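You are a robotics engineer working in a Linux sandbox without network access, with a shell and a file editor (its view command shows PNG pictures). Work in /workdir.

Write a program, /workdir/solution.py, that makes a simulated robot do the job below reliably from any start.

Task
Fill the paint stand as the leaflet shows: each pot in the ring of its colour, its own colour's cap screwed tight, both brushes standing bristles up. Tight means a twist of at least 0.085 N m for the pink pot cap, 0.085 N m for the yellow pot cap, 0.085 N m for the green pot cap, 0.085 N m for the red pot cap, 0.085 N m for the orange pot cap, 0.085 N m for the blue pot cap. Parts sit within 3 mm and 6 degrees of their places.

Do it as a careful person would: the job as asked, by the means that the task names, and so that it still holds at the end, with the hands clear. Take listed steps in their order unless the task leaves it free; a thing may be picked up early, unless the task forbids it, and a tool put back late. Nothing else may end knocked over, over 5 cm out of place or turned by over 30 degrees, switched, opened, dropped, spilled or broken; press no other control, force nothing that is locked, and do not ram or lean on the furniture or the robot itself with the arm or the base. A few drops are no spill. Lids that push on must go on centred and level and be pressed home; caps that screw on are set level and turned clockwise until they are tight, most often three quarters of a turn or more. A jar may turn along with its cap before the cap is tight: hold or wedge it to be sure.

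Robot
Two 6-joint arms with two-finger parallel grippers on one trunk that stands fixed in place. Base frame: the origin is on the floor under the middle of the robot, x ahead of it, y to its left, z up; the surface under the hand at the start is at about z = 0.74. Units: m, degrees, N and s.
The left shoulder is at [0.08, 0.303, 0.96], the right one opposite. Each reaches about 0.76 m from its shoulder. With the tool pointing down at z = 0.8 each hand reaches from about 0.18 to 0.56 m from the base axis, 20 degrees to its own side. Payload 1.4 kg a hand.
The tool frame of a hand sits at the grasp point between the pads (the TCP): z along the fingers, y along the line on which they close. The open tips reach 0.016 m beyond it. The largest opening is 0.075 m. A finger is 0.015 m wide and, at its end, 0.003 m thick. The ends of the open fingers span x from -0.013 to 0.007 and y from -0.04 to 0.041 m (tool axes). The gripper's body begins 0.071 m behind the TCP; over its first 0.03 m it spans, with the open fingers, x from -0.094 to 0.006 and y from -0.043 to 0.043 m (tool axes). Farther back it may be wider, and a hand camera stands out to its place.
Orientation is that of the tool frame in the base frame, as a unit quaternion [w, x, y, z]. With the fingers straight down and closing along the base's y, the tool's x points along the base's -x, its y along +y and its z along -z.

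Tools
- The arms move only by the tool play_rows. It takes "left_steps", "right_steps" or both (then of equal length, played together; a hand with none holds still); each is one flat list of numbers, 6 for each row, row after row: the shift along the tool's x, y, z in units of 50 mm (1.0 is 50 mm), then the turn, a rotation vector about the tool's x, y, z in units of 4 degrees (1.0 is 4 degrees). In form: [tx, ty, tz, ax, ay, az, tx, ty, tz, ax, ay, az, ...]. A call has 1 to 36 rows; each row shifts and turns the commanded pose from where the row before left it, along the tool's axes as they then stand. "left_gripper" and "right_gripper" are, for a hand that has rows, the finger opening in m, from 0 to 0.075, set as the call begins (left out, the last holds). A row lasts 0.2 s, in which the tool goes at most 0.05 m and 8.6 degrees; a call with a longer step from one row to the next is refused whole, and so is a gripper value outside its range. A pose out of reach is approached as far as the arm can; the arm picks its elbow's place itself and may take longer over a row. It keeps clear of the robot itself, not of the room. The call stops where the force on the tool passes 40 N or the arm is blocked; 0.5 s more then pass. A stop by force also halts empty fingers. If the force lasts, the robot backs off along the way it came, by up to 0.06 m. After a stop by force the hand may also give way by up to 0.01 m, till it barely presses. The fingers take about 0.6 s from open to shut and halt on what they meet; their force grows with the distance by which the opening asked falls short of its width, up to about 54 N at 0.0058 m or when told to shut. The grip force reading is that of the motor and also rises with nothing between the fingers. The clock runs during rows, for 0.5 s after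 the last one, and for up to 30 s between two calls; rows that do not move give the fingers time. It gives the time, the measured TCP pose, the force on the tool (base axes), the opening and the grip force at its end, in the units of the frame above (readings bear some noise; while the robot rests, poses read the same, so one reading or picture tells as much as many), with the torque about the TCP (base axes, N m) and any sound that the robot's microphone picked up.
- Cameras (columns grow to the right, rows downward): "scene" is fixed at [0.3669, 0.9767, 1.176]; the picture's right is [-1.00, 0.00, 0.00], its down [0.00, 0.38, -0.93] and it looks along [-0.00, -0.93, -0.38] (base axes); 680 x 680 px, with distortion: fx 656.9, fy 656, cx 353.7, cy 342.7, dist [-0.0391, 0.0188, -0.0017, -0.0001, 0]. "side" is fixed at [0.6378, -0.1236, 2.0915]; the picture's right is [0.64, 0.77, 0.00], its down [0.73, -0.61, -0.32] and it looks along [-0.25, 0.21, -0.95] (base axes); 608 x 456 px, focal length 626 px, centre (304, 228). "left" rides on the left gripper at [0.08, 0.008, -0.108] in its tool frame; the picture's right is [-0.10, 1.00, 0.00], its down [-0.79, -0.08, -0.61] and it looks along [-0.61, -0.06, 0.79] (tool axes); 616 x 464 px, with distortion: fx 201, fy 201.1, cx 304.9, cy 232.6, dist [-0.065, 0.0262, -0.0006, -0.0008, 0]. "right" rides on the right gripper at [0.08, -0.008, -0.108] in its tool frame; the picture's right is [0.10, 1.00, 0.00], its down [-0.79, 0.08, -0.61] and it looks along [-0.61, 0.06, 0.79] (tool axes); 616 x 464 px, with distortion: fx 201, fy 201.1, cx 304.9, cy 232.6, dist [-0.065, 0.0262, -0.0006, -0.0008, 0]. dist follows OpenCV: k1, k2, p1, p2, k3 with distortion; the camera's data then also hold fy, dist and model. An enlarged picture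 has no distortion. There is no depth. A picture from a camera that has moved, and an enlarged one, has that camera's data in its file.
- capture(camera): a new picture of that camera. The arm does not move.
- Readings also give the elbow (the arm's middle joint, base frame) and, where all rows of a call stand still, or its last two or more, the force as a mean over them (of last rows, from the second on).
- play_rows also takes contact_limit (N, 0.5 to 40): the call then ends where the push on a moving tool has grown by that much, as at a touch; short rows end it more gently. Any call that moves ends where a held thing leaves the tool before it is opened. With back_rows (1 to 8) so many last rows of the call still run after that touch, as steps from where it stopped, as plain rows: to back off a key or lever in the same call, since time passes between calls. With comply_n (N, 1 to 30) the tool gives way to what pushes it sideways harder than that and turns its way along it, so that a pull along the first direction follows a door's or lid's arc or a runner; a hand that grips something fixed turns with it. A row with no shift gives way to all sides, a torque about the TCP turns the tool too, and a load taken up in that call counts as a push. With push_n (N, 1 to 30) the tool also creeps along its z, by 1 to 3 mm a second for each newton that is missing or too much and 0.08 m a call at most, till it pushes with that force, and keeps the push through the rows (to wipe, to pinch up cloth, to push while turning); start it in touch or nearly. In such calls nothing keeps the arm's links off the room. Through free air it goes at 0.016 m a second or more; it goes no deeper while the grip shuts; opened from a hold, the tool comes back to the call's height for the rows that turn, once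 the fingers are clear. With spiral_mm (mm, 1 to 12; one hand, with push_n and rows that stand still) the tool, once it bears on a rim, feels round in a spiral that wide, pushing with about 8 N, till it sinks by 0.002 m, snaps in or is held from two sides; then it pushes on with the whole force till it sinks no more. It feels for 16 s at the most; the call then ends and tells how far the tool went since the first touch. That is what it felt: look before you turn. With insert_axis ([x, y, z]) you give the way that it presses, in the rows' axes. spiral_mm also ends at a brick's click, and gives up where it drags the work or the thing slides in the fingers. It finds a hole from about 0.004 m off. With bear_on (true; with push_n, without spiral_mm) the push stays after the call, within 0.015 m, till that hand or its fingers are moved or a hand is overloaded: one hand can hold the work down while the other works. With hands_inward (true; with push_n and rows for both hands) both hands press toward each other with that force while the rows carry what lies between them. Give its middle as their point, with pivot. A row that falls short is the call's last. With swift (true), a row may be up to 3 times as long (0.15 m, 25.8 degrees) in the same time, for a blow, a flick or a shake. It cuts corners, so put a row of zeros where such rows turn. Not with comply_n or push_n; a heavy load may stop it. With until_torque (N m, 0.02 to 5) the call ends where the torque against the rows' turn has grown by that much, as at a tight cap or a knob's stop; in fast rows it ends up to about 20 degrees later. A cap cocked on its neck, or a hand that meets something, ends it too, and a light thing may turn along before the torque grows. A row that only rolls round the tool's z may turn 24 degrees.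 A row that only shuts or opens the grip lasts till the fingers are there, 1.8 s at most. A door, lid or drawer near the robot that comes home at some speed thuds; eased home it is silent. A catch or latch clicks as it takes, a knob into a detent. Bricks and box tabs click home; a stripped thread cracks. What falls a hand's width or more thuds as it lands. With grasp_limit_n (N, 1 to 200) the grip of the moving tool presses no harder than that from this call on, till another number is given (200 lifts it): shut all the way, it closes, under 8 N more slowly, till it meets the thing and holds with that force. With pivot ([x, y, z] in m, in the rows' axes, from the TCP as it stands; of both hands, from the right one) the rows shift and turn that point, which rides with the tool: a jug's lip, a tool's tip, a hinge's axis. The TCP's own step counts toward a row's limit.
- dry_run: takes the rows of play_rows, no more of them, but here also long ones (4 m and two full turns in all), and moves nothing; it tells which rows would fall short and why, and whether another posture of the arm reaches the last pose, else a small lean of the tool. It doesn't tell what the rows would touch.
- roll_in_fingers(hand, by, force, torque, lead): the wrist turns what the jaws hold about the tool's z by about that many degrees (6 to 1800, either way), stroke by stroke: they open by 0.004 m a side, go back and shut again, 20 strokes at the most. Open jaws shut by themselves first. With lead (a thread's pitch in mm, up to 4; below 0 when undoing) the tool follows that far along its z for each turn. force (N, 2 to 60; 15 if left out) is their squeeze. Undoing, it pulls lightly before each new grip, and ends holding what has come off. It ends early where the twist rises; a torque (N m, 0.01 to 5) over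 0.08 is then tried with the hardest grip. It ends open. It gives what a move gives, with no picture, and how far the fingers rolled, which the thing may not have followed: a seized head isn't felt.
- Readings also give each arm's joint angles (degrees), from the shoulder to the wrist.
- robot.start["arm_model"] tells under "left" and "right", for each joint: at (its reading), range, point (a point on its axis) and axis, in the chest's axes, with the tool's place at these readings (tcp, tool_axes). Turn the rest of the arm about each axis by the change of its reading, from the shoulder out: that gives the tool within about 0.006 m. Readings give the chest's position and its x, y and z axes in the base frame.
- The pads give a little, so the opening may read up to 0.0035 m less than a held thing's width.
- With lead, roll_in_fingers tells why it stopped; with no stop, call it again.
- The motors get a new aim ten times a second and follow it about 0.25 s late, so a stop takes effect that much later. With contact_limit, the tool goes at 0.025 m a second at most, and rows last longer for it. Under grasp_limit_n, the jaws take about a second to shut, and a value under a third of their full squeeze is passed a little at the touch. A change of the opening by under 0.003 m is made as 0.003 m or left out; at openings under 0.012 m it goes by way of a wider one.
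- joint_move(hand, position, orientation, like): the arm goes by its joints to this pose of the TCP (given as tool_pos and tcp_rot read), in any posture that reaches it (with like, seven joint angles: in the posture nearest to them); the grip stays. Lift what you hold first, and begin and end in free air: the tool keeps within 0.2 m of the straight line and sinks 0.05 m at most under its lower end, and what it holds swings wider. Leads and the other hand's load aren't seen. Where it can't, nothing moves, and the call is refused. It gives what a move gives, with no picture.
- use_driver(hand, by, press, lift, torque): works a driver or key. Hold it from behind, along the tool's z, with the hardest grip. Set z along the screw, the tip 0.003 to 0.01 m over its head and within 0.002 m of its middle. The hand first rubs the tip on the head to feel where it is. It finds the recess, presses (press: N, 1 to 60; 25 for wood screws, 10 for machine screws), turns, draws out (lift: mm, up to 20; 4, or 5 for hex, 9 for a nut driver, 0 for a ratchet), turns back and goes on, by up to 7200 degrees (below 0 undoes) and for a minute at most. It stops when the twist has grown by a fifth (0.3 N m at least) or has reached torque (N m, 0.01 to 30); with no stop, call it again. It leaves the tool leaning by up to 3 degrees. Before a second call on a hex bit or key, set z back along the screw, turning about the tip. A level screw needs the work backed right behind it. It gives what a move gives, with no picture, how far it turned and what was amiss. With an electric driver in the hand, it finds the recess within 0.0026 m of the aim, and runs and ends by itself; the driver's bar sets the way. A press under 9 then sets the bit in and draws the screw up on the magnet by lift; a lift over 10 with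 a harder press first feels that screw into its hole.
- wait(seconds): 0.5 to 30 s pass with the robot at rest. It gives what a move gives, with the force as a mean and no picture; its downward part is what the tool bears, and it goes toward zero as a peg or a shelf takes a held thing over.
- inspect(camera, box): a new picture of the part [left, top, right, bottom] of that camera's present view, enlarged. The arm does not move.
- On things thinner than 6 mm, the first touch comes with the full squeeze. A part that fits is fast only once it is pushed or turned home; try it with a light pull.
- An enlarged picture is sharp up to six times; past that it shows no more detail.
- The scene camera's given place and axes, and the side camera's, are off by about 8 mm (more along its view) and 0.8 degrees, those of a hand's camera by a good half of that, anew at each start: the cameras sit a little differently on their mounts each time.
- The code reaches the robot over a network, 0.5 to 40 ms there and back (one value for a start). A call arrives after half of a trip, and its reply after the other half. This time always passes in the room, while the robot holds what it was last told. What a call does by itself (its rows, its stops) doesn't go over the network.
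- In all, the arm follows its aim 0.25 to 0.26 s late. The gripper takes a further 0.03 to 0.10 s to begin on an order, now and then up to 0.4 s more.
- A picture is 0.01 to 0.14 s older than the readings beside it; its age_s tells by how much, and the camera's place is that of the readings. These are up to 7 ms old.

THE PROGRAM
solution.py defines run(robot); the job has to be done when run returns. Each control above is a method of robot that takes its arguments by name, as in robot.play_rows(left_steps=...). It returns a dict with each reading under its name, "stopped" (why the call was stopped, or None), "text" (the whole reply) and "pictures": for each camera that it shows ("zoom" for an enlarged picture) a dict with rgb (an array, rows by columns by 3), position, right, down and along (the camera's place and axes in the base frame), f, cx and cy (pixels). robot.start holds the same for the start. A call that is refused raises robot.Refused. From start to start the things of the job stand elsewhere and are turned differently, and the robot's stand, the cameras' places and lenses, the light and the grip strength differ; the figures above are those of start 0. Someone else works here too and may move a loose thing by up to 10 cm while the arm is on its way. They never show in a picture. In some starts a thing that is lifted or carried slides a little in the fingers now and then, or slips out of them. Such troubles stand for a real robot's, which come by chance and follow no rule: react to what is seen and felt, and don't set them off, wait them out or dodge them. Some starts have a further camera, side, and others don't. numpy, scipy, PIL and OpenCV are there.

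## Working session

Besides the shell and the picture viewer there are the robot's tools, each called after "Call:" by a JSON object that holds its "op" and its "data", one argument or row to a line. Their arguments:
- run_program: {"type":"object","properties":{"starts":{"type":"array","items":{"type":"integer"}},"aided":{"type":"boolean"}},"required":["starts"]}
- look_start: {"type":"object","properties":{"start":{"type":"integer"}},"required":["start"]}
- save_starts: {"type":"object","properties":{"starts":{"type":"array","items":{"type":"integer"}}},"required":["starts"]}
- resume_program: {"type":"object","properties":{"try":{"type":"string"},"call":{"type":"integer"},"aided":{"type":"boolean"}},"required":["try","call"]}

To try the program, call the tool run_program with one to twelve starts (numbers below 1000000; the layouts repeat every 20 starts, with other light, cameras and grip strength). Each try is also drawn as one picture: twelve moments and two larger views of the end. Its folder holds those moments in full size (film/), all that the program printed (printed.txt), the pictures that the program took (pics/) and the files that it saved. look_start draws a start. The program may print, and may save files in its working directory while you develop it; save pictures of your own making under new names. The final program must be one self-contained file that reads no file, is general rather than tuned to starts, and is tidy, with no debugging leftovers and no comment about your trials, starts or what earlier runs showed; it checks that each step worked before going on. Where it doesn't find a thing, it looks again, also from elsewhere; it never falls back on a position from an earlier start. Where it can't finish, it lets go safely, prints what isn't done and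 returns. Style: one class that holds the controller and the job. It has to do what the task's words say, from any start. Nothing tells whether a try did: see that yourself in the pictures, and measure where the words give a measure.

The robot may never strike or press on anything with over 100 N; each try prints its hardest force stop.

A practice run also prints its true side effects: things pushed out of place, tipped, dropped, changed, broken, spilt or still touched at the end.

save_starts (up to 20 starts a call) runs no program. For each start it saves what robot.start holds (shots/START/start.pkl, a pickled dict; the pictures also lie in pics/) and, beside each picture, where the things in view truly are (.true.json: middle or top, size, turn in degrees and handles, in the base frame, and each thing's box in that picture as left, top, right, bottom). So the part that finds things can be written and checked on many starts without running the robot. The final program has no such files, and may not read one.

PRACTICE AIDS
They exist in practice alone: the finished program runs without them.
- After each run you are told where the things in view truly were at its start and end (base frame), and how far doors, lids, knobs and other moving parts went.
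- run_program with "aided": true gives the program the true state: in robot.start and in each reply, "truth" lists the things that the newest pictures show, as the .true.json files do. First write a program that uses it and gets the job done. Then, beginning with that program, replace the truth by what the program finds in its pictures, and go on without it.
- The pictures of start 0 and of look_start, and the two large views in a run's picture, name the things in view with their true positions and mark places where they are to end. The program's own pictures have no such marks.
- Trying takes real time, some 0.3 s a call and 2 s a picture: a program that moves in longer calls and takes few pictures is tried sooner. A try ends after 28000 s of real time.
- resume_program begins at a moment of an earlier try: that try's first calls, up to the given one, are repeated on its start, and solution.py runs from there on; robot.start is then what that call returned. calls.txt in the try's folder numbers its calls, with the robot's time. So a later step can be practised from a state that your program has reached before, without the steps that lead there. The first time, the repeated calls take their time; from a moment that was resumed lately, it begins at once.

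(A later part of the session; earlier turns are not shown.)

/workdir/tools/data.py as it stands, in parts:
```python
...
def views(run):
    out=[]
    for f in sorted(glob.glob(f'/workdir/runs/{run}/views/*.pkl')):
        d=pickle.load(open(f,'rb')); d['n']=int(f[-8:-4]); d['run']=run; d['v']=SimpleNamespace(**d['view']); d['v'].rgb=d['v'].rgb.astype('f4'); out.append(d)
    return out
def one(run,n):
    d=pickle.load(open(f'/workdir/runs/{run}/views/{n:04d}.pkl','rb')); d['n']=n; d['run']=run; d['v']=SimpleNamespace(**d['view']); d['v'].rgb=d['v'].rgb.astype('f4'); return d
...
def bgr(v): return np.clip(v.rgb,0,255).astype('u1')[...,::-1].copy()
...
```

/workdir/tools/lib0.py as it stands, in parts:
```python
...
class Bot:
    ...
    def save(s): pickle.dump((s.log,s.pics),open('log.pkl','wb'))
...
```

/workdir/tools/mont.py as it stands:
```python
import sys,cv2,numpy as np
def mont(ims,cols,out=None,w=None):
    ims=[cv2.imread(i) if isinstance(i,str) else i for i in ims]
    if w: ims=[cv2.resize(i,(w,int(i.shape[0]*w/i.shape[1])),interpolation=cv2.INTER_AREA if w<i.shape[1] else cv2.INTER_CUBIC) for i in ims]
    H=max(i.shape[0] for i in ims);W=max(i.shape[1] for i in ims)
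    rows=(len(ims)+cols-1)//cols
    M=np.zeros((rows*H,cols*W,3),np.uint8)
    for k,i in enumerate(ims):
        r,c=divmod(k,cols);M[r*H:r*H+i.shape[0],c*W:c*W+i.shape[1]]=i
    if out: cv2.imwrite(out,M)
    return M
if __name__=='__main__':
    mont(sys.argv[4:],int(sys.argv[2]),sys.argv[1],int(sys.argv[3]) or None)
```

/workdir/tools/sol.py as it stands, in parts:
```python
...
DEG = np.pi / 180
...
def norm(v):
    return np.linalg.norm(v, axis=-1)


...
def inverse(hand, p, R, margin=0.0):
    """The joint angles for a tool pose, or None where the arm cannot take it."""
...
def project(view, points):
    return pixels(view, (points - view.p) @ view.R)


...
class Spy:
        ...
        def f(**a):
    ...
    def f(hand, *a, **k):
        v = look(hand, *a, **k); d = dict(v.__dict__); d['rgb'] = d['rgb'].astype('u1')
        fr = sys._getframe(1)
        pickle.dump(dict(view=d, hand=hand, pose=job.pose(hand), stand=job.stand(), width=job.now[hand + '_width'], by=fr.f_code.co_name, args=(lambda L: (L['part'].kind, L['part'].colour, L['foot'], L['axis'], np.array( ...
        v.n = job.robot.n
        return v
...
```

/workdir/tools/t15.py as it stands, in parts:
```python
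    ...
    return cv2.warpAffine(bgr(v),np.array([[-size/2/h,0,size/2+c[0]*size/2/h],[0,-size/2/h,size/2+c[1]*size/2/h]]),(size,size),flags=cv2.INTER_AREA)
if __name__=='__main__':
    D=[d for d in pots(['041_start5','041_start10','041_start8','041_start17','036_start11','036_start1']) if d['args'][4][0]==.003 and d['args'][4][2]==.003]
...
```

```bash
cd /workdir && cat tools/dev.py && cat exp/e8.py && cat exp/e12.py && cat tools/data.py && cat tools/vw.py tools/ov.py tools/build.sh tools/res.sh
```

```text
# ---- dev harness
import pickle, os, time, sys
np.set_printoptions(precision=4, suppress=True, linewidth=170)
class Spy:
    def __init__(s, robot):
        s.r = robot; s.start = robot.start; s.Refused = robot.Refused; s.n = 0; s.truth = {}; s.log = []
        s.note(robot.start)
    def note(s, r):
        for t in r.get('truth') or []:
            n = t['name']
            if 'brush' in n: n = 'brush%d' % sum(1 for u in r['truth'][:r['truth'].index(t)] if 'brush' in u['name'])
            s.truth[n] = t
    def __getattr__(s, k):
        def f(**a):
            r = getattr(s.r, k)(**a)
            if k != 'dry_run': s.n += 1
            s.note(r); s.log.append((s.n, k, a, {x: y for x, y in r.items() if x != 'pictures'}))
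            if r.get('stopped'): print('STOP', s.n, k, r['stopped'])
            if k == 'play_rows':
                extra = [l for l in r['text'].split('\n') if l.split(':')[0] not in r or 'sound' in l or 'heard' in l]
                if extra: print('NOTE', s.n, extra)
            return r
        return f
def keep(job, name):
    os.makedirs('/workdir/ck', exist_ok=True)
    d = {k: v for k, v in job.__dict__.items() if k not in ('robot',) and not callable(v)}
    pickle.dump((d, job.robot.n, job.robot.truth), open(f'ck_{name}.pkl', 'wb')); print('CHECKPOINT', name, job.robot.n)
def restore(robot, path, cls=None):
    job = object.__new__(cls or PaintStandJob); d, n, truth = pickle.load(open(path, 'rb'))
    job.__dict__.update(d); job.robot = Spy(robot); job.robot.n = n; job.robot.truth = {**truth, **job.robot.truth}; return job
def record(job):
    look = job.look; os.makedirs('views', exist_ok=True)
    def f(hand, *a, **k):
        v = look(hand, *a, **k); d = dict(v.__dict__); d['rgb'] = d['rgb'].astype('u1')
        fr = sys._getframe(1)
        pickle.dump(dict(view=d, hand=hand, pose=job.pose(hand), stand=job.stand(), width=job.now[hand + '_width'], by=fr.f_code.co_name, args=(lambda L: (L['part'].kind, L['part'].colour, L['foot'], L['axis'], np.array(L['slack']) * MM, L['lean'], 0. if L['part'].spot is None else -L['part'].spot[2]))(fr.f_locals) if fr.f_code.co_name == 'measure' else None, tag=getattr(job, 'tag', None), truth=dict(job.robot.truth)), open('views/%04d.pkl' % job.robot.n, 'wb'))
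        v.n = job.robot.n
        return v
    job.look = f
def show(job, hand, *names):
    r = job.now; p, R = job.pose(hand)
    print(job.robot.n, 'p', p, 'F', r.get(hand + '_mean force', r[hand + '_contact_force']), 'T', r[hand + '_torque'], 'w', r[hand + '_width'], r[hand + '_finger_force'], *[(job.robot.truth[n]['centre'], job.robot.truth[n]['yaw'], job.robot.truth[n]['tilt']) for n in names])
def quiet():
    import builtins
    f = open('log.txt', 'w', buffering=1); real = builtins.print
    def p(*a, **k): real(*a, file=f, **{x: y for x, y in k.items() if x != 'file'})
    builtins.print = p
    return real
def tname(part): return part.colour + (' paint pot' if part.kind == 'pot' else ' pot cap')
def true_part(j, part):
    T = j.robot.truth
    if part.kind == 'brush':
        b = T['brush%d' % (part is j.parts[13])]; ax = facing((b['yaw'] + 90) * DEG); return np.array(b['centre']) - ax * .068, ax
    return np.array(T[tname(part)]['centre']) - UP * LENGTH[part.kind] / 2, UP
def _dbg(j, hand, cap):
    T = j.robot.truth
    if not T: return ''
    c, p = T[cap.colour + ' pot cap'], T[cap.colour + ' paint pot']
    return 'rel %d pot %d' % ((c['yaw'] - p['yaw'] + 180) % 360 - 180, p['yaw']), c['centre'], c['tilt'], p['tilt']
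PaintStandJob.dbg = _dbg
def tell(j, part):
    T = j.robot.truth
    if not T: return
    st = T['paint stand']; f, ax = true_part(j, part); t = T[tname(part)] if part.kind != 'brush' else None
    print('TRUE', part.name, np.round(((f - st['centre']) @ rot_z(st['yaw'] * DEG) - [0, 0, .017] - part.home) / MM, 1) if t else [(b['centre'], b['tilt']) for b in (T['brush0'], T.get('brush1', T['brush0']))], t and t['tilt'], 'seen', None if part.spot is None else np.round((part.spot - part.home) / MM, 1))
def _setback(j, e):
    j.troubles = getattr(j, 'troubles', []) + [(j.robot.n, str(e))]
    if len(j.troubles) > getattr(j, 'patience', 6): raise KeyboardInterrupt
PaintStandJob.on_setback = _setback
def rest_of_job(j, say, upto=14):
    try:
        for k, part in enumerate(j.parts[:upto]):
            if part.done: continue
            keep(j, str(k)); j.tag = part.name; print('=====', part.name)
            if not j.complete(part): break
            tell(j, part)
        for h in HANDS: j.park(h)
    except KeyboardInterrupt: pass
    say('DONE', sum(p.done for p in j.parts), [(n, t.replace('the ', '')) for n, t in getattr(j, 'troubles', [])])
def _rel(j, cap, heading):
    T = j.robot.truth
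    if not T: return ''
    c, p = T[cap.colour + ' pot cap'], T[cap.colour + ' paint pot']
    return 'true', np.round((np.array(c['centre']) - p['centre'] - [0, 0, .024]) @ rot_z(heading) / MM, 1), c['tilt']
PaintStandJob.rel = _rel
def run(robot):
    say = quiet(); j = PaintStandJob(Spy(robot)); record(j)
    j.prepare(); rest_of_job(j, say)
def drop(j, part, rng):
    """take a part and open the fingers somewhere on the first carry"""
    for _ in range(6):
        if part.hand: break
        j.attempt(j.advance, part)
    if not part.hand: return
    hand, follow = part.hand, j.follow
    class Cut(Exception): pass
    def cut(h, path, forces=None):
        if h != hand: return follow(h, path, forces)
        k = int(rng.integers(1, min(len(path), 16) + 1)); follow(h, path[:k]); raise Cut
    j.follow = cut
    try: j.advance(part)
    except Cut: pass
    finally: del j.follow
    at = j.held_pose(hand)[0]; part.hand = None
    j.note(j.robot.play_rows(**{hand + '_steps': [0.] * 60, hand + '_gripper': .06}))
    j.robot.capture(camera='scene'); j.look(hand)
    T = j.robot.truth; t = T[tname(part)] if part.kind != 'brush' else [(b['centre'], b['yaw'], b['tilt']) for b in (T['brush0'], T['brush1'])]
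    part.foot = None; keep(j, 'drop%d' % j.parts.index(part))
    print('DROP', j.robot.n, part.name, np.round(at, 3), t if part.kind == 'brush' else (t['centre'], t['yaw'], t['tilt']), 'stand', np.round(j.in_stand_frame(at)[:2], 3))
    return t
def run(robot):
    say = quiet(); j = PaintStandJob(Spy(robot)); record(j); j.patience = 99
    j.prepare(); rng = np.random.default_rng(int(abs(j.state[36]) * 1e6)); out = []
    for part in j.parts:
        print('=====', part.name)
        if part.kind == "cap" and not j.pot_of(part).done: j.pot_of(part).spot = j.pot_of(part).home
        try: t = drop(j, part, rng)
        except Exception as e: print('ERR', repr(e)); continue
        if t is None: continue
        out.append(t['tilt'] if part.kind != 'brush' else [b[1:] for b in t])
        if part.kind == 'pot' and t['tilt'] < 5: j.complete(part); tell(j, part)
        elif part.kind != 'brush':
            part.foot = np.array(t['centre']) - UP * LENGTH[part.kind] / 2
            hand = HANDS[int(part.foot[1] < 0)]
            for back, tilt in ((.02, 0), (.08, 25)):
                try:
                    b = bearing(hand, part.foot); j.travel(hand, *bent_pose(hand, j.above(hand, part.foot - back * facing(b), tool(b, tilt * DEG), .87 + back / 2), j.errors(hand)))
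                    j.tag = 'fallen ' + part.name; j.look(hand, part.foot + .09 * circle(8)); j.tag = None
                except Exception as e: print('ERR', e)
    say('TILTS', out, len(getattr(j, 'troubles', [])))
import sys,glob; sys.path.insert(0,'/workdir/tools')
from sol import *
from mont import mont
def views(run):
    out=[]
    for f in sorted(glob.glob(f'/workdir/runs/{run}/views/*.pkl')):
        d=pickle.load(open(f,'rb')); d['n']=int(f[-8:-4]); d['run']=run; d['v']=SimpleNamespace(**d['view']); d['v'].rgb=d['v'].rgb.astype('f4'); out.append(d)
    return out
def one(run,n):
    d=pickle.load(open(f'/workdir/runs/{run}/views/{n:04d}.pkl','rb')); d['n']=n; d['run']=run; d['v']=SimpleNamespace(**d['view']); d['v'].rgb=d['v'].rgb.astype('f4'); return d
RUNS=['029_start1','030_start8','030_start9','030_start13','030_start16','030_start22']
def bgr(v): return np.clip(v.rgb,0,255).astype('u1')[...,::-1].copy()
def tfoot(d,kind,colour):
    return np.array(d['truth'][colour+(' paint pot' if kind=='pot' else ' pot cap')]['centre'])-UP*LENGTH[kind]/2
def load_run(r):
    V=views(r)
    if V[0]['view'].get('cast') is None:
        W={h:wood_chroma([d for d in V if d['hand']==h and d['tag']=='survey'][0]['v'])-WOOD for h in HANDS}
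        for d in V: d['v'].cast=W[d['hand']]
    return V
def overlay(v,crop=True):
    im=(255*(bgr(v)/255)**.7).astype('u1')
    if hasattr(v,'dbgs'):
        rows,uv,n,off,sh,good,seen,m=max(v.dbgs,key=lambda d:d[5].sum())
        for u,nn,o,g in zip(uv,n,off,good):
            if np.isnan(o): cv2.circle(im,tuple(int(round(x)) for x in u),2,(255,0,0),-1)
            else: cv2.circle(im,tuple(int(round(x)) for x in u+o*nn),2,(0,255,0) if g else (0,0,255),-1)
        if crop:
            c=(uv.min(0)+uv.max(0))/2; h=np.ptp(uv,axis=0).max()/2+20
            im=cv2.warpAffine(im,np.array([[150/h,0,150-c[0]*150/h],[0,150/h,150-c[1]*150/h]]),(300,300))
    return im
import sys,pickle,glob,cv2
sys.path.insert(0,'/workdir/tools')
from mont import mont
# vw.py RUN cols width n n n...
run=sys.argv[1];ims=[]
for n in sys.argv[4:]:
    d=pickle.load(open(f'/workdir/runs/{run}/views/{int(n):04d}.pkl','rb'));im=d['view']['rgb'][...,::-1].copy()
    cv2.putText(im,n,(5,30),0,1,(255,255,255),2);ims.append(im)
mont(ims,int(sys.argv[2]),'/workdir/v/a.png',int(sys.argv[3]) or None)
from data import *
# ov.py RUN n... : overlays of the measure calls (uncropped with FULL=1)
import os
r=sys.argv[1]; ims=[]; full=os.environ.get('FULL')
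for n in sys.argv[2:]:
    d=one(r,int(n)); v=d['v']; a=d['args']
    f=fit_part(v,*a); im=overlay(v,not full); cv2.putText(im,n+(' ok' if f else ' FAIL'),(5,20),0,.6,(255,0,0),2); ims.append(im)
mont(ims,3 if full else 4,'/workdir/v/a.png',420 if full else 300)
#!/bin/sh
# build.sh [exp.py]: dev build; without argument the final build
cd /workdir
if [ -n "$1" ]; then cat src/[0-8]*.py tools/dev.py "$1" > solution.py
else cat src/[0-9]*.py | grep -v '#DBG' > solution.py; fi
cat src/[0-8]*.py tools/dev.py > tools/sol.py
python3 -m py_compile solution.py
#!/bin/sh
# res.sh RUN K [UPTO] [PATIENCE]: build a resume from checkpoint K and tell its call number
cd /workdir; (cat exp/r.py; echo "CK='/workdir/runs/$1/ck_$2.pkl'; UPTO=${3:-14}; PATIENCE=${4:-3}") > /tmp/r.py; tools/build.sh /tmp/r.py; grep "CHECKPOINT $2 " runs/$1/log.txt
```

```bash
cd /workdir && grep -n -v "^LEARN\|^SIGHT\|^TIPS" runs/045_start134/log.txt | cut -c1-200 | tail -60
```

```text
232:NOTICE 368 right ['purple brush']
233:MEASURE 369 purple brush [10 10  6] (array([-0.4, -0.2,  1.4]), np.float64(0.7))
234:MEASURE 371 purple brush [10 10  6] (array([ 0.5,  0.7, -0.5]), np.float64(0.4))
235:AT 372 [-10.    1.6   4.8]
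236:CLASP 373 purple brush 0.0222
237:Setback: the fingers did not shut on the purple brush
238:ROUTE purple brush 11.6 right 0.045 80 5 [(0.098, np.float64(0.7853981633974483))]
239:NOTICE 377 right ['purple brush']
240:MEASURE 378 purple brush [10 10  6] (array([2.3, 0.2, 0.9]), np.float64(0.1))
241:MEASURE 380 purple brush [10 10  6] (array([0.2, 0.3, 0.3]), np.float64(0.2))
242:AT 381 [-9.8  3.9  4. ]
243:CLASP 382 purple brush 0.0226
244:Setback: the fingers did not shut on the purple brush
245:ROUTE purple brush 11.6 right 0.045 80 5 [(0.098, np.float64(0.7853981633974483))]
246:NOTICE 386 right ['purple brush']
247:MEASURE 387 purple brush [10 10  6] (array([1.7, 0.1, 1.1]), np.float64(0.3))
248:MEASURE 389 purple brush [10 10  6] (array([-0.3, -0.1, -0. ]), np.float64(0.1))
249:AT 390 [-9.2  3.6  3.3]
250:CLASP 391 purple brush 0.0168
251:Setback: the fingers did not shut on the purple brush
252:ROUTE purple brush 11.6 right 0.045 80 4 [(0.098, np.float64(0.7853981633974483))]
253:NOTICE 395 right ['purple brush']
254:MEASURE 396 purple brush [10 10  6] (array([-0.1, -0.1, -4.3]), np.float64(0.5))
255:MEASURE 398 purple brush [10 10  6] (array([2.1, 0.5, 5.1]), np.float64(0.4))
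256:AT 399 [-8.6  4.5  2.6]
257:CLASP 400 purple brush 0.0164
258:Setback: the fingers did not shut on the purple brush
259:ROUTE purple brush 11.6 right 0.045 80 5 [(0.098, np.float64(0.7853981633974483))]
260:NOTICE 404 right ['purple brush']
261:MEASURE 405 purple brush [10 10  6] (array([2.3, 0.4, 1. ]), np.float64(0.3))
262:MEASURE 407 purple brush [10 10  6] (array([-0.1, -0.2, -0. ]), np.float64(0.3))
263:AT 408 [-7.4  6.6  2. ]
264:CLASP 409 purple brush 0.0133
265:Setback: the right hand cannot reach [ 0.357 -0.404  0.816]
266:MEET 5.410235181421954 (array([0.362 , 0.0306, 0.9536]), array([-0.4539, -0.0327,  0.8905]), array([ 1.8018, -1.3395]))
267:CHECKPOINT drop12 413
268:DROP 413 purple brush [ 0.306 -0.41   0.763] [([0.35, -0.359, 0.764], -73.0, 99), ([0.35, -0.402, 0.762], -90.0, 90)] stand [-0.37   0.234]
269:===== purple brush
270:ROUTE purple brush 10.4 right 0.098 75 4 []
271:NOTICE 416 right ['purple brush', 'purple brush']
272:ROUTE purple brush 9.9 right 0.098 70 13 []
273:NOTICE 419 right ['purple brush', 'purple brush']
274:MEASURE 420 purple brush [10 10  6] (array([ 2.3,  0.7, -0.3]), np.float64(1.6))
275:Setback: the right hand cannot reach [ 0.383 -0.342  0.798]
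276:ROUTE purple brush 9.9 right 0.098 70 13 []
277:NOTICE 423 right ['purple brush', 'purple brush']
278:MEASURE 424 purple brush [10 10  6] (array([ 2.3,  0.6, -0. ]), np.float64(1.5))
279:Setback: the right hand cannot reach [ 0.383 -0.343  0.798]
280:ROUTE purple brush 9.9 right 0.098 70 13 []
281:NOTICE 427 right ['purple brush', 'purple brush']
282:MEASURE 428 purple brush [10 10  6] (array([ 2. ,  0.6, -0.1]), np.float64(1.5))
283:Setback: the right hand cannot reach [ 0.378 -0.344  0.798]
284:ROUTE purple brush 9.9 right 0.098 70 12 []
285:NOTICE 431 right ['purple brush', 'purple brush']
286:MEASURE 432 purple brush [10 10  6] (array([3.1, 0.7, 0.1]), np.float64(1.9))
287:Setback: the right hand cannot reach [ 0.377 -0.344  0.797]
288:ROUTE purple brush 9.9 right 0.098 70 12 []
289:NOTICE 435 right ['purple brush', 'purple brush']
290:MEASURE 436 purple brush [10 10  6] (array([2.9, 0.5, 0.1]), np.float64(1.7))
291:Setback: the right hand cannot reach [ 0.368 -0.35   0.798]
```

```bash
cd /workdir && grep -n -v "^LEARN\|^SIGHT\|^TIPS" runs/045_start134/log.txt | cut -c1-160 | grep -n "DROP\|====" | tail -22; python3 tools/vw.py 045_start134 3 400 368 369 371 380 407 404
```

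```text
66:85:===== pink pot
75:94:DROP 155 pink pot [0.473 0.321 0.826] ([0.468, 0.311, 0.763], -31.0, 0) stand [ 0.334 -0.028]
94:116:===== blue pot
103:125:DROP 197 blue pot [0.507 0.115 0.825] ([0.501, 0.106, 0.792], 62.0, 0) stand [ 0.124 -0.035]
124:149:===== orange pot
134:159:DROP 241 orange pot [0.372 0.196 0.841] ([0.303, 0.338, 0.761], -152.0, 90) stand [0.222 0.088]
135:160:===== red pot
145:170:===== green cap
154:179:DROP 270 green cap [0.446 0.048 0.831] ([0.473, 0.03, 0.78], -112.0, 180) stand [0.065 0.034]
155:180:===== yellow cap
164:189:DROP 289 yellow cap [ 0.472 -0.237  0.816] ([0.461, -0.244, 0.751], -30.0, 0) stand [-0.22   0.046]
165:190:===== pink cap
174:199:DROP 307 pink cap [ 0.462 -0.079  0.831] ([0.453, -0.088, 0.8], -46.0, 16) stand [-0.063  0.035]
175:200:===== blue cap
184:209:DROP 325 blue cap [ 0.439 -0.24   0.8  ] ([0.427, -0.247, 0.751], -66.0, 0) stand [-0.22   0.079]
185:210:===== orange cap
194:219:DROP 343 orange cap [ 0.505 -0.131  0.833] ([0.498, -0.139, 0.78], -50.0, 0) stand [-0.121 -0.001]
195:220:===== red cap
204:229:DROP 361 red cap [ 0.285 -0.252  0.802] ([0.274, -0.257, 0.751], -146.0, 0) stand [-0.211  0.233]
205:230:===== purple brush
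243:268:DROP 413 purple brush [ 0.306 -0.41   0.763] [([0.35, -0.359, 0.764], -73.0, 99), ([0.35, -0.402, 0.762], -90.0, 90)] stand [-0.37   0.234]
244:269:===== purple brush
```

View /workdir/v/a.png

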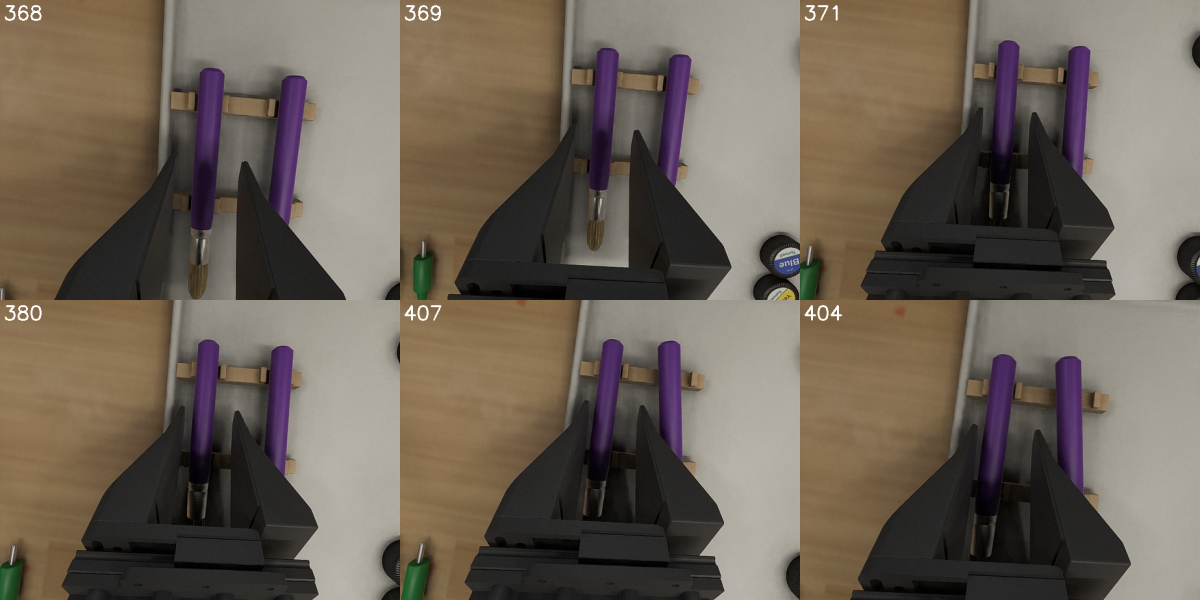

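```bash
cd /workdir && ls runs/045_start134 | head -30; sed -n 366,376p runs/045_start134/calls.txt | cut -c1-420; sed -n 248,256p runs/045_start134/calls.txt | cut -c1-420; cd tools; python3 - <<'E'
from data import *
for n in (368,369,371,380,407):
    d=one('045_start134',n); p,R=d['pose']; print(n,np.round(p,4),np.round(R[:,2],3),np.round(inverse('right',p,R,-1)/DEG,1), d['truth']['brush0']['centre'], d['truth']['brush1']['centre'])
print(d['truth'].keys())
for k in d['truth']:
    if 'tray' in k or 'rest' in k: print(k,d['truth'][k])
E
```

```text
calls.txt
ck_drop0.pkl
ck_drop1.pkl
ck_drop10.pkl
ck_drop11.pkl
ck_drop12.pkl
ck_drop2.pkl
ck_drop3.pkl
ck_drop4.pkl
ck_drop6.pkl
ck_drop7.pkl
ck_drop8.pkl
ck_drop9.pkl
film
film.png
log.txt
pics
printed.txt
solution.py
views
366 491.0 s play_rows
367 492.4 s play_rows
368 492.4 s inspect
369 492.5 s inspect
370 493.6 s play_rows
371 493.6 s inspect
372 494.5 s play_rows
373 496.6 s play_rows
374 498.0 s play_rows
375 499.1 s play_rows
376 500.2 s play_rows
248 328.3 s inspect
249 328.6 s inspect
250 330.5 s play_rows
251 330.5 s inspect
252 331.6 s play_rows
253 333.6 s wait
254 336.4 s play_rows
255 338.3 s play_rows
256 338.4 s inspect
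368 [ 0.3665 -0.3986  0.7987] [-0.472 -0.059 -0.88 ] [-11.5  56.9  73.7  76.5  -8.8  13.2] [0.361, -0.356, 0.762] [0.365, -0.402, 0.762]
369 [ 0.3665 -0.3986  0.7987] [-0.472 -0.059 -0.88 ] [-11.5  56.9  73.7  76.5  -8.8  13.2] [0.361, -0.356, 0.762] [0.365, -0.402, 0.762]
371 [ 0.3643 -0.3974  0.7681] [-0.616 -0.084 -0.783] [-10.5  70.9  60.3  85.8 -11.3  10.1] [0.361, -0.356, 0.762] [0.365, -0.402, 0.762]
380 [ 0.3636 -0.3984  0.7685] [-0.624 -0.094 -0.775] [-10.5  71.4  59.7  86.5 -11.9   9.5] [0.362, -0.357, 0.762] [0.365, -0.405, 0.762]
407 [ 0.3583 -0.3999  0.7705] [-0.652 -0.136 -0.746] [-10.   72.1  59.8  87.8 -14.3   7.7] [0.359, -0.364, 0.763] [0.362, -0.409, 0.762]
dict_keys(['paint stand', 'pink paint pot', 'yellow paint pot', 'green paint pot', 'red paint pot', 'orange paint pot', 'blue paint pot', 'brush0', 'brush1', 'pink pot cap', 'yellow pot cap', 'green pot cap', 'red pot cap', 'orange pot cap', 'blue pot cap', 'pot tray', 'yellow plug', 'paint set leaflet', 'cap tray'])
pot tray {'name': 'pot tray', 'centre': [0.372, 0.292, 0.747], 'size': [0.22, 0.27, 0.015], 'yaw': -75.0, 'tilt': 0, 'foot_top_z': [0.74, 0.755]}
cap tray {'name': 'cap tray', 'centre': [0.364, -0.327, 0.75], 'size': [0.22, 0.27, 0.02], 'yaw': -88.0, 'tilt': 0, 'foot_top_z': [0.74, 0.76]}
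```

```bash
cd /workdir && grep -h "^NOTE\|^STOP" runs/04[0-5]*/log.txt | cut -c1-260 | sed 's/^NOTE [0-9]* /NOTE /' | sort | uniq -c | sort -rn | head -20; grep -n "^NOTE\|^STOP\|^ERR" runs/045_start134/log.txt | cut -c1-250; sed -n 229,232p runs/045_start134/log.txt | cut -c1-200; grep -l "short" runs/0[0-3]*/printed.txt | head -5
```

```text
      8 NOTE ['heard: thud']
      2 NOTE ['heard: thud, thud']
      1 STOP 92 play_rows stopped in row 7 (left hand): the held thing left the tool; the commanded pose is now the measured one
      1 STOP 661 play_rows stopped in row 13 (right hand): the held thing left the tool; the commanded pose is now the measured one
      1 STOP 252 play_rows stopped in row 3 (left hand): the force on the tool passed its limit at 43 N (the readings are from after the stop); the commanded pose is now the measured one
      1 STOP 179 play_rows stopped in row 6 (left hand): the held thing left the tool; the commanded pose is now the measured one
      1 STOP 165 play_rows stopped in row 5 (left hand): the held thing left the tool; the commanded pose is now the measured one
157:NOTE 239 ['heard: thud']
165:STOP 252 play_rows stopped in row 3 (left hand): the force on the tool passed its limit at 43 N (the readings are from after the stop); the commanded pose is now the measured one
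169:ERR RuntimeError('the left hand cannot bring the red pot to [ 0.53  -0.071  0.761]')
DROP 361 red cap [ 0.285 -0.252  0.802] ([0.274, -0.257, 0.751], -146.0, 0) stand [-0.211  0.233]
===== purple brush
ROUTE purple brush 11.6 right 0.045 80 5 [(0.098, np.float64(0.7853981633974483))]
NOTICE 368 right ['purple brush']
runs/003_start0/printed.txt
```

```bash
cd /workdir && grep -n "short" runs/003_start0/printed.txt | cut -c1-400 | head -5; sed -n 358,367p runs/045_start134/calls.txt; cd tools; python3 - <<'E'
from data import *
for d in views('045_start134'):
    if 340<d['n']<370:
        p,R=d['pose']; print(d['n'],d['hand'],d['tag'],np.round(p,3),np.round(R[:,2],3),np.round(inverse(d['hand'],p,R,-1)/DEG,1), np.round(d['v'].p,3))
E
```

```text
88:left hand would fall short: row 1 (row 1: joint 4 at its end (1 is at the shoulder); short by 0.266 m and 0.0 degrees; no clear posture reaches the last pose from here)
358 480.8 s play_rows
359 483.5 s play_rows
360 483.6 s capture
361 483.6 s capture
362 486.6 s play_rows
363 486.6 s inspect
364 487.8 s play_rows
365 487.9 s inspect
366 491.0 s play_rows
367 492.4 s play_rows
343 right None [ 0.497 -0.136  0.85 ] [ 0.397  0.204 -0.895] [20.  33.5 92.4 27.8  3.2  5.5] [ 0.395 -0.192  0.907]
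345 right fallen orange cap [ 0.48  -0.145  0.881] [-0.007  0.004 -1.   ] [20.1 56.7 43.4 80.2  0.4 -0. ] [ 0.408 -0.178  0.984]
347 right fallen orange cap [ 0.424 -0.167  0.909] [ 0.389  0.146 -0.909] [ 20.   14.3 105.5  35.6   0.3  -0.2] [ 0.318 -0.211  0.97 ]
350 right None [ 0.283 -0.261  0.839] [ 0.168  0.299 -0.939] [  6.7  -6.1 143.6  30.4  16.1  51.6] [ 0.233 -0.358  0.908]
351 right None [ 0.283 -0.261  0.839] [ 0.168  0.299 -0.939] [  6.7  -6.1 143.6  30.4  16.1  51.6] [ 0.233 -0.358  0.908]
353 right None [ 0.281 -0.259  0.79 ] [ 0.16   0.301 -0.94 ] [  7.2   3.4 149.2  15.5  16.1  51.3] [ 0.232 -0.357  0.859]
357 right None [ 0.282 -0.257  0.808] [ 0.157  0.297 -0.942] [  7.9  -0.1 146.9  21.5  15.8  50.8] [ 0.234 -0.354  0.878]
361 right None [ 0.283 -0.256  0.82 ] [ 0.159  0.298 -0.941] [  7.9  -2.3 145.4  25.   15.8  50.8] [ 0.235 -0.354  0.89 ]
363 right fallen red cap [ 0.253 -0.26   0.88 ] [-0.012  0.001 -1.   ] [ 11.6  -1.3 129.6  52.5   0.2  -0.1] [ 0.177 -0.281  0.983]
365 right fallen red cap [ 0.236 -0.263  0.899] [ 0.116  0.029 -0.993] [ 11.5 -14.6 135.1  52.7   0.3  -0.3] [ 0.148 -0.286  0.992]
368 right None [ 0.367 -0.399  0.799] [-0.472 -0.059 -0.88 ] [-11.5  56.9  73.7  76.5  -8.8  13.2] [ 0.346 -0.402  0.927]
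369 right None [ 0.367 -0.399  0.799] [-0.472 -0.059 -0.88 ] [-11.5  56.9  73.7  76.5  -8.8  13.2] [ 0.346 -0.402  0.927]
```

```bash
cd /workdir
cd tools; cat > fallen.py <<'E'
from data import *
import glob
def fallen():
    out=[]
    for r in sorted(glob.glob('/workdir/runs/045_*')):
        r=r.split('/')[-1]
        for d in views(r):
            if d['tag'] and str(d['tag']).startswith('fallen'):
                _,colour,kind=d['tag'].split(); t=d['truth'][colour+(' paint pot' if kind=='pot' else ' pot cap')]
                d.update(kind=kind,colour=colour,t=t); out.append(d)
    return out
def crop(d,half=.035,size=150):
    v=d['v']; c=np.array(d['t']['centre']); uv=project(v,c); h=half*v.f[0]/norm(c-v.p)
    im=(255*(bgr(v)/255)**.8).astype('u1'); s=size/2/h
    return cv2.warpAffine(im,np.array([[s,0,size/2-uv[0]*s],[0,s,size/2-uv[1]*s]]),(size,size))
if __name__=='__main__':
    ims=[]
    for d in fallen():
        if d['t']['tilt']>5:
            print(d['run'],d['n'],d['tag'],d['t']['centre'],d['t']['yaw'],d['t']['tilt'])
            im=crop(d); cv2.putText(im,str(d['n'])+' '+str(d['t']['tilt']),(2,12),0,.4,(255,0,0),1); ims.append(im)
    mont(ims,8,'/workdir/v/a.png',150)
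E
python3 fallen.py | awk 'NR%2==1'
```

```text
045_start121 295 fallen red pot [0.597, 0.094, 0.785] -28.0 53
045_start121 314 fallen green cap [0.543, -0.066, 0.746] -12.0 180
045_start121 332 fallen yellow cap [0.612, -0.225, 0.757] -47.0 24
045_start121 400 fallen orange cap [0.613, -0.119, 0.746] -71.0 180
045_start126 202 fallen blue pot [0.541, 0.084, 0.784] -125.0 49
045_start126 220 fallen orange pot [0.444, 0.306, 0.761] -8.0 90
045_start126 238 fallen red pot [0.418, 0.049, 0.784] -55.0 42
045_start126 275 fallen yellow cap [0.423, -0.086, 0.746] -48.0 180
045_start126 294 fallen pink cap [0.412, 0.086, 0.78] 75.0 180
045_start126 332 fallen orange cap [0.48, 0.004, 0.746] 173.0 180
045_start126 351 fallen red cap [0.352, -0.12, 0.757] -151.0 23
045_start127 135 fallen yellow pot [0.467, 0.01, 0.784] 171.0 30
045_start127 237 fallen orange pot [0.384, 0.215, 0.761] -92.0 90
045_start127 300 fallen green cap [0.449, -0.122, 0.756] 80.0 90
045_start134 243 fallen orange pot [0.303, 0.338, 0.761] -152.0 90
045_start134 273 fallen green cap [0.473, 0.03, 0.78] -112.0 180
045_start134 309 fallen pink cap [0.453, -0.088, 0.8] -46.0 16
045_start139 75 fallen green pot [0.495, 0.283, 0.756] 0.0 90
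045_start139 137 fallen pink pot [0.464, 0.274, 0.756] 166.0 90
045_start139 197 fallen orange pot [0.387, 0.393, 0.763] 111.0 180
045_start139 257 fallen green cap [0.537, 0.098, 0.78] -171.0 180
045_start139 275 fallen yellow cap [0.503, 0.197, 0.777] -26.0 95
045_start139 349 fallen red cap [0.419, 0.049, 0.746] -126.0 180
```

View /workdir/v/a.png

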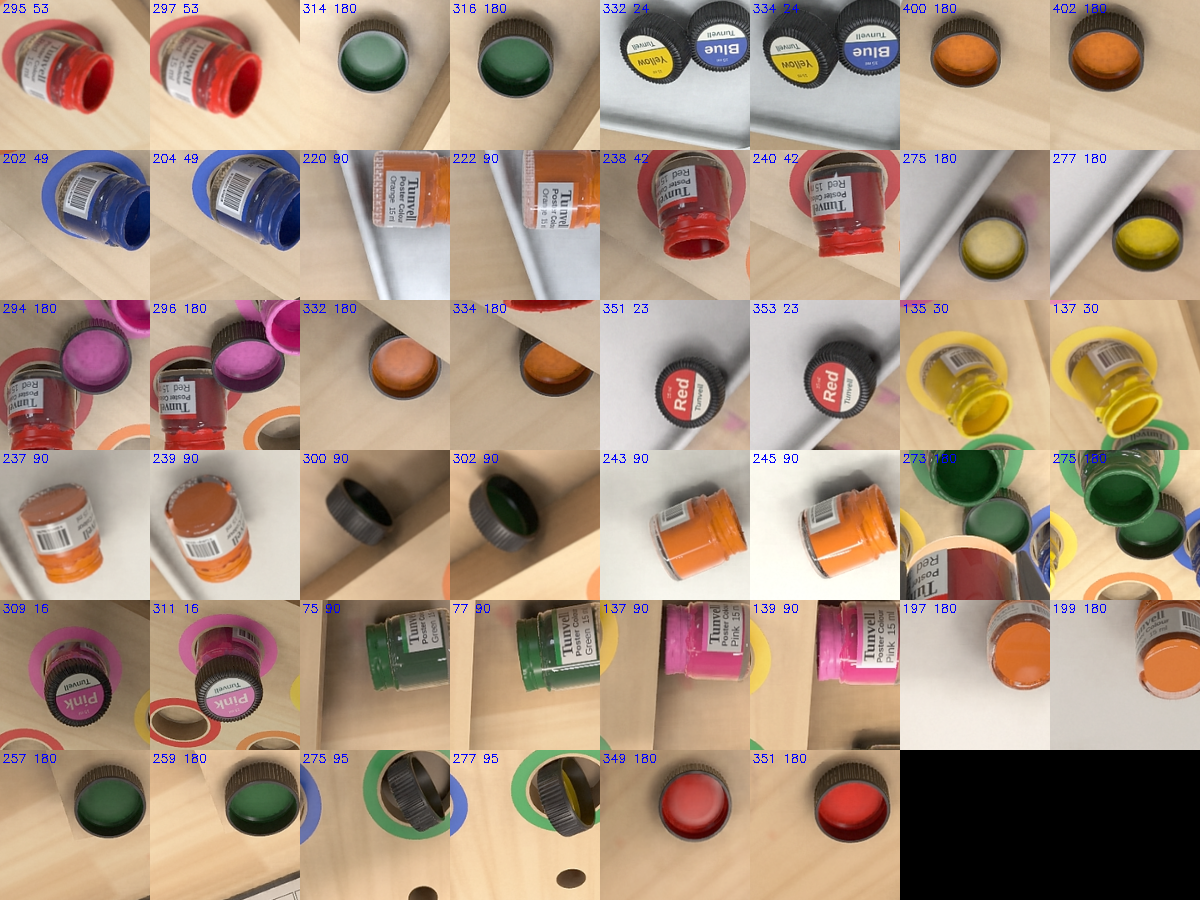

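```bash
cd /workdir && tools/build.sh && wc -l solution.py
```

```text
1472 solution.py
```

Call:
{"op": "run_program", "data": {
  "starts": [209,203],
  "aided": false
}}

```text
start 209: the program ran to its end; ended at 1409 s after 753 calls; force stops 0; side effects: none; picture: runs/046_start209/film.png
truly, at the start (base frame, m): paint stand middle [0.575, 0.038, 0.757], turned -24.0 degrees; pink paint pot middle [0.606, 0.385, 0.763], turned -32.0 degrees; yellow paint pot middle [0.447, 0.362, 0.763], turned -132.0 degrees; green paint pot middle [0.533, 0.274, 0.763], turned -15.0 degrees; red paint pot middle [0.618, 0.296, 0.763], turned -7.0 degrees; orange paint pot middle [0.46, 0.273, 0.763], turned -107.0 degrees; blue paint pot middle [0.526, 0.338, 0.763], turned 112.0 degrees; chubby brush middle [0.53, -0.295, 0.762], turned -87.0 degrees; chubby brush middle [0.532, -0.341, 0.762], turned -87.0 degrees; pink pot cap middle [0.464, -0.249, 0.751], turned -127.0 degrees; yellow pot cap middle [0.616, -0.242, 0.751], turned -47.0 degrees; green pot cap middle [0.521, -0.192, 0.751], turned -107.0 degrees; red pot cap middle [0.445, -0.195, 0.751], turned -147.0 degrees; orange pot cap middle [0.54, -0.245, 0.751], turned -87.0 degrees; blue pot cap middle [0.597, -0.189, 0.751], turned -67.0 degrees; cap tray middle [0.532, -0.26, 0.75], turned -87.0 degrees
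truly, at the end (base frame, m): paint stand middle [0.576, 0.037, 0.757], turned -24.0 degrees; pink paint pot middle [0.531, 0.095, 0.779], turned 103.0 degrees; yellow paint pot middle [0.589, 0.068, 0.779], turned 25.0 degrees; green paint pot middle [0.648, 0.043, 0.779], turned 134.0 degrees; red paint pot middle [0.505, 0.032, 0.779], turned 130.0 degrees; orange paint pot middle [0.563, 0.006, 0.779], turned -64.0 degrees; blue paint pot middle [0.621, -0.02, 0.779], turned -155.0 degrees; chubby brush middle [0.479, 0.118, 0.815], turned 48.0 degrees; chubby brush middle [0.702, 0.018, 0.815], turned -50.0 degrees; pink pot cap middle [0.531, 0.095, 0.794], turned 144.0 degrees; yellow pot cap middle [0.589, 0.068, 0.794], turned -136.0 degrees; green pot cap middle [0.648, 0.043, 0.794], turned 159.0 degrees; red pot cap middle [0.505, 0.032, 0.794], turned 83.0 degrees; orange pot cap middle [0.563, 0.006, 0.794], turned 64.0 degrees; blue pot cap middle [0.621, -0.02, 0.794], turned 115.0 degrees; blue plug middle [0.627, -0.537, 0.746], turned -90.0 degrees
The paint stand is filled.

start 203: the program ran to its end; ended at 1267 s after 706 calls; force stops 0; side effects: none; picture: runs/046_start203/film.png
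truly, at the start (base frame, m): paint stand middle [0.381, 0.044, 0.757], turned 27.0 degrees; pink paint pot middle [0.471, 0.377, 0.763], turned -34.0 degrees; yellow paint pot middle [0.312, 0.359, 0.763], turned -134.0 degrees; green paint pot middle [0.402, 0.279, 0.763], turned -59.0 degrees; red paint pot middle [0.481, 0.288, 0.763], turned -9.0 degrees; orange paint pot middle [0.322, 0.27, 0.763], turned -109.0 degrees; blue paint pot middle [0.394, 0.343, 0.763], turned 39.0 degrees; chubby brush middle [0.371, -0.305, 0.762], turned -101.0 degrees; chubby brush middle [0.362, -0.35, 0.762], turned -101.0 degrees; pink pot cap middle [0.318, -0.245, 0.751], turned -141.0 degrees; yellow pot cap middle [0.467, -0.273, 0.751], turned -61.0 degrees; green pot cap middle [0.387, -0.203, 0.751], turned -121.0 degrees; red pot cap middle [0.312, -0.188, 0.751], turned -161.0 degrees; orange pot cap middle [0.392, -0.259, 0.751], turned -101.0 degrees; blue pot cap middle [0.461, -0.217, 0.751], turned -81.0 degrees; cap tray middle [0.382, -0.271, 0.75], turned -101.0 degrees
truly, at the end (base frame, m): paint stand middle [0.382, 0.043, 0.757], turned 27.0 degrees; pink paint pot middle [0.311, 0.044, 0.779], turned 77.0 degrees; yellow paint pot middle [0.366, 0.074, 0.779], turned -14.0 degrees; green paint pot middle [0.424, 0.103, 0.779], turned 95.0 degrees; red paint pot middle [0.341, -0.016, 0.779], turned 21.0 degrees; orange paint pot middle [0.399, 0.013, 0.779], turned 92.0 degrees; blue paint pot middle [0.455, 0.042, 0.779], turned 163.0 degrees; chubby brush middle [0.258, 0.017, 0.815], turned -21.0 degrees; chubby brush middle [0.475, 0.129, 0.815], turned 62.0 degrees; pink pot cap middle [0.311, 0.044, 0.794], turned 79.0 degrees; yellow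 pot cap middle [0.366, 0.074, 0.794], turned -179.0 degrees; green pot cap middle [0.424, 0.103, 0.794], turned 84.0 degrees; red pot cap middle [0.341, -0.016, 0.794], turned -40.0 degrees; orange pot cap middle [0.399, 0.013, 0.794], turned -180.0 degrees; blue pot cap middle [0.455, 0.042, 0.794], turned 155.0 degrees; blue plug middle [0.477, -0.537, 0.746], turned -90.0 degrees
The paint stand is filled.
```

```bash
cd /workdir && cp solution.py ck/solution_v1.py
python3 - <<'E'
from PIL import Image
im=Image.open('/workdir/runs/046_start209/film.png'); print(im.size); w,h=im.size
im=im.crop((0,int(h*.58),w,h)); im.thumbnail((1100,1100)); im.save('/workdir/v/a.png')
E
```

```text
(1280, 1000)
```

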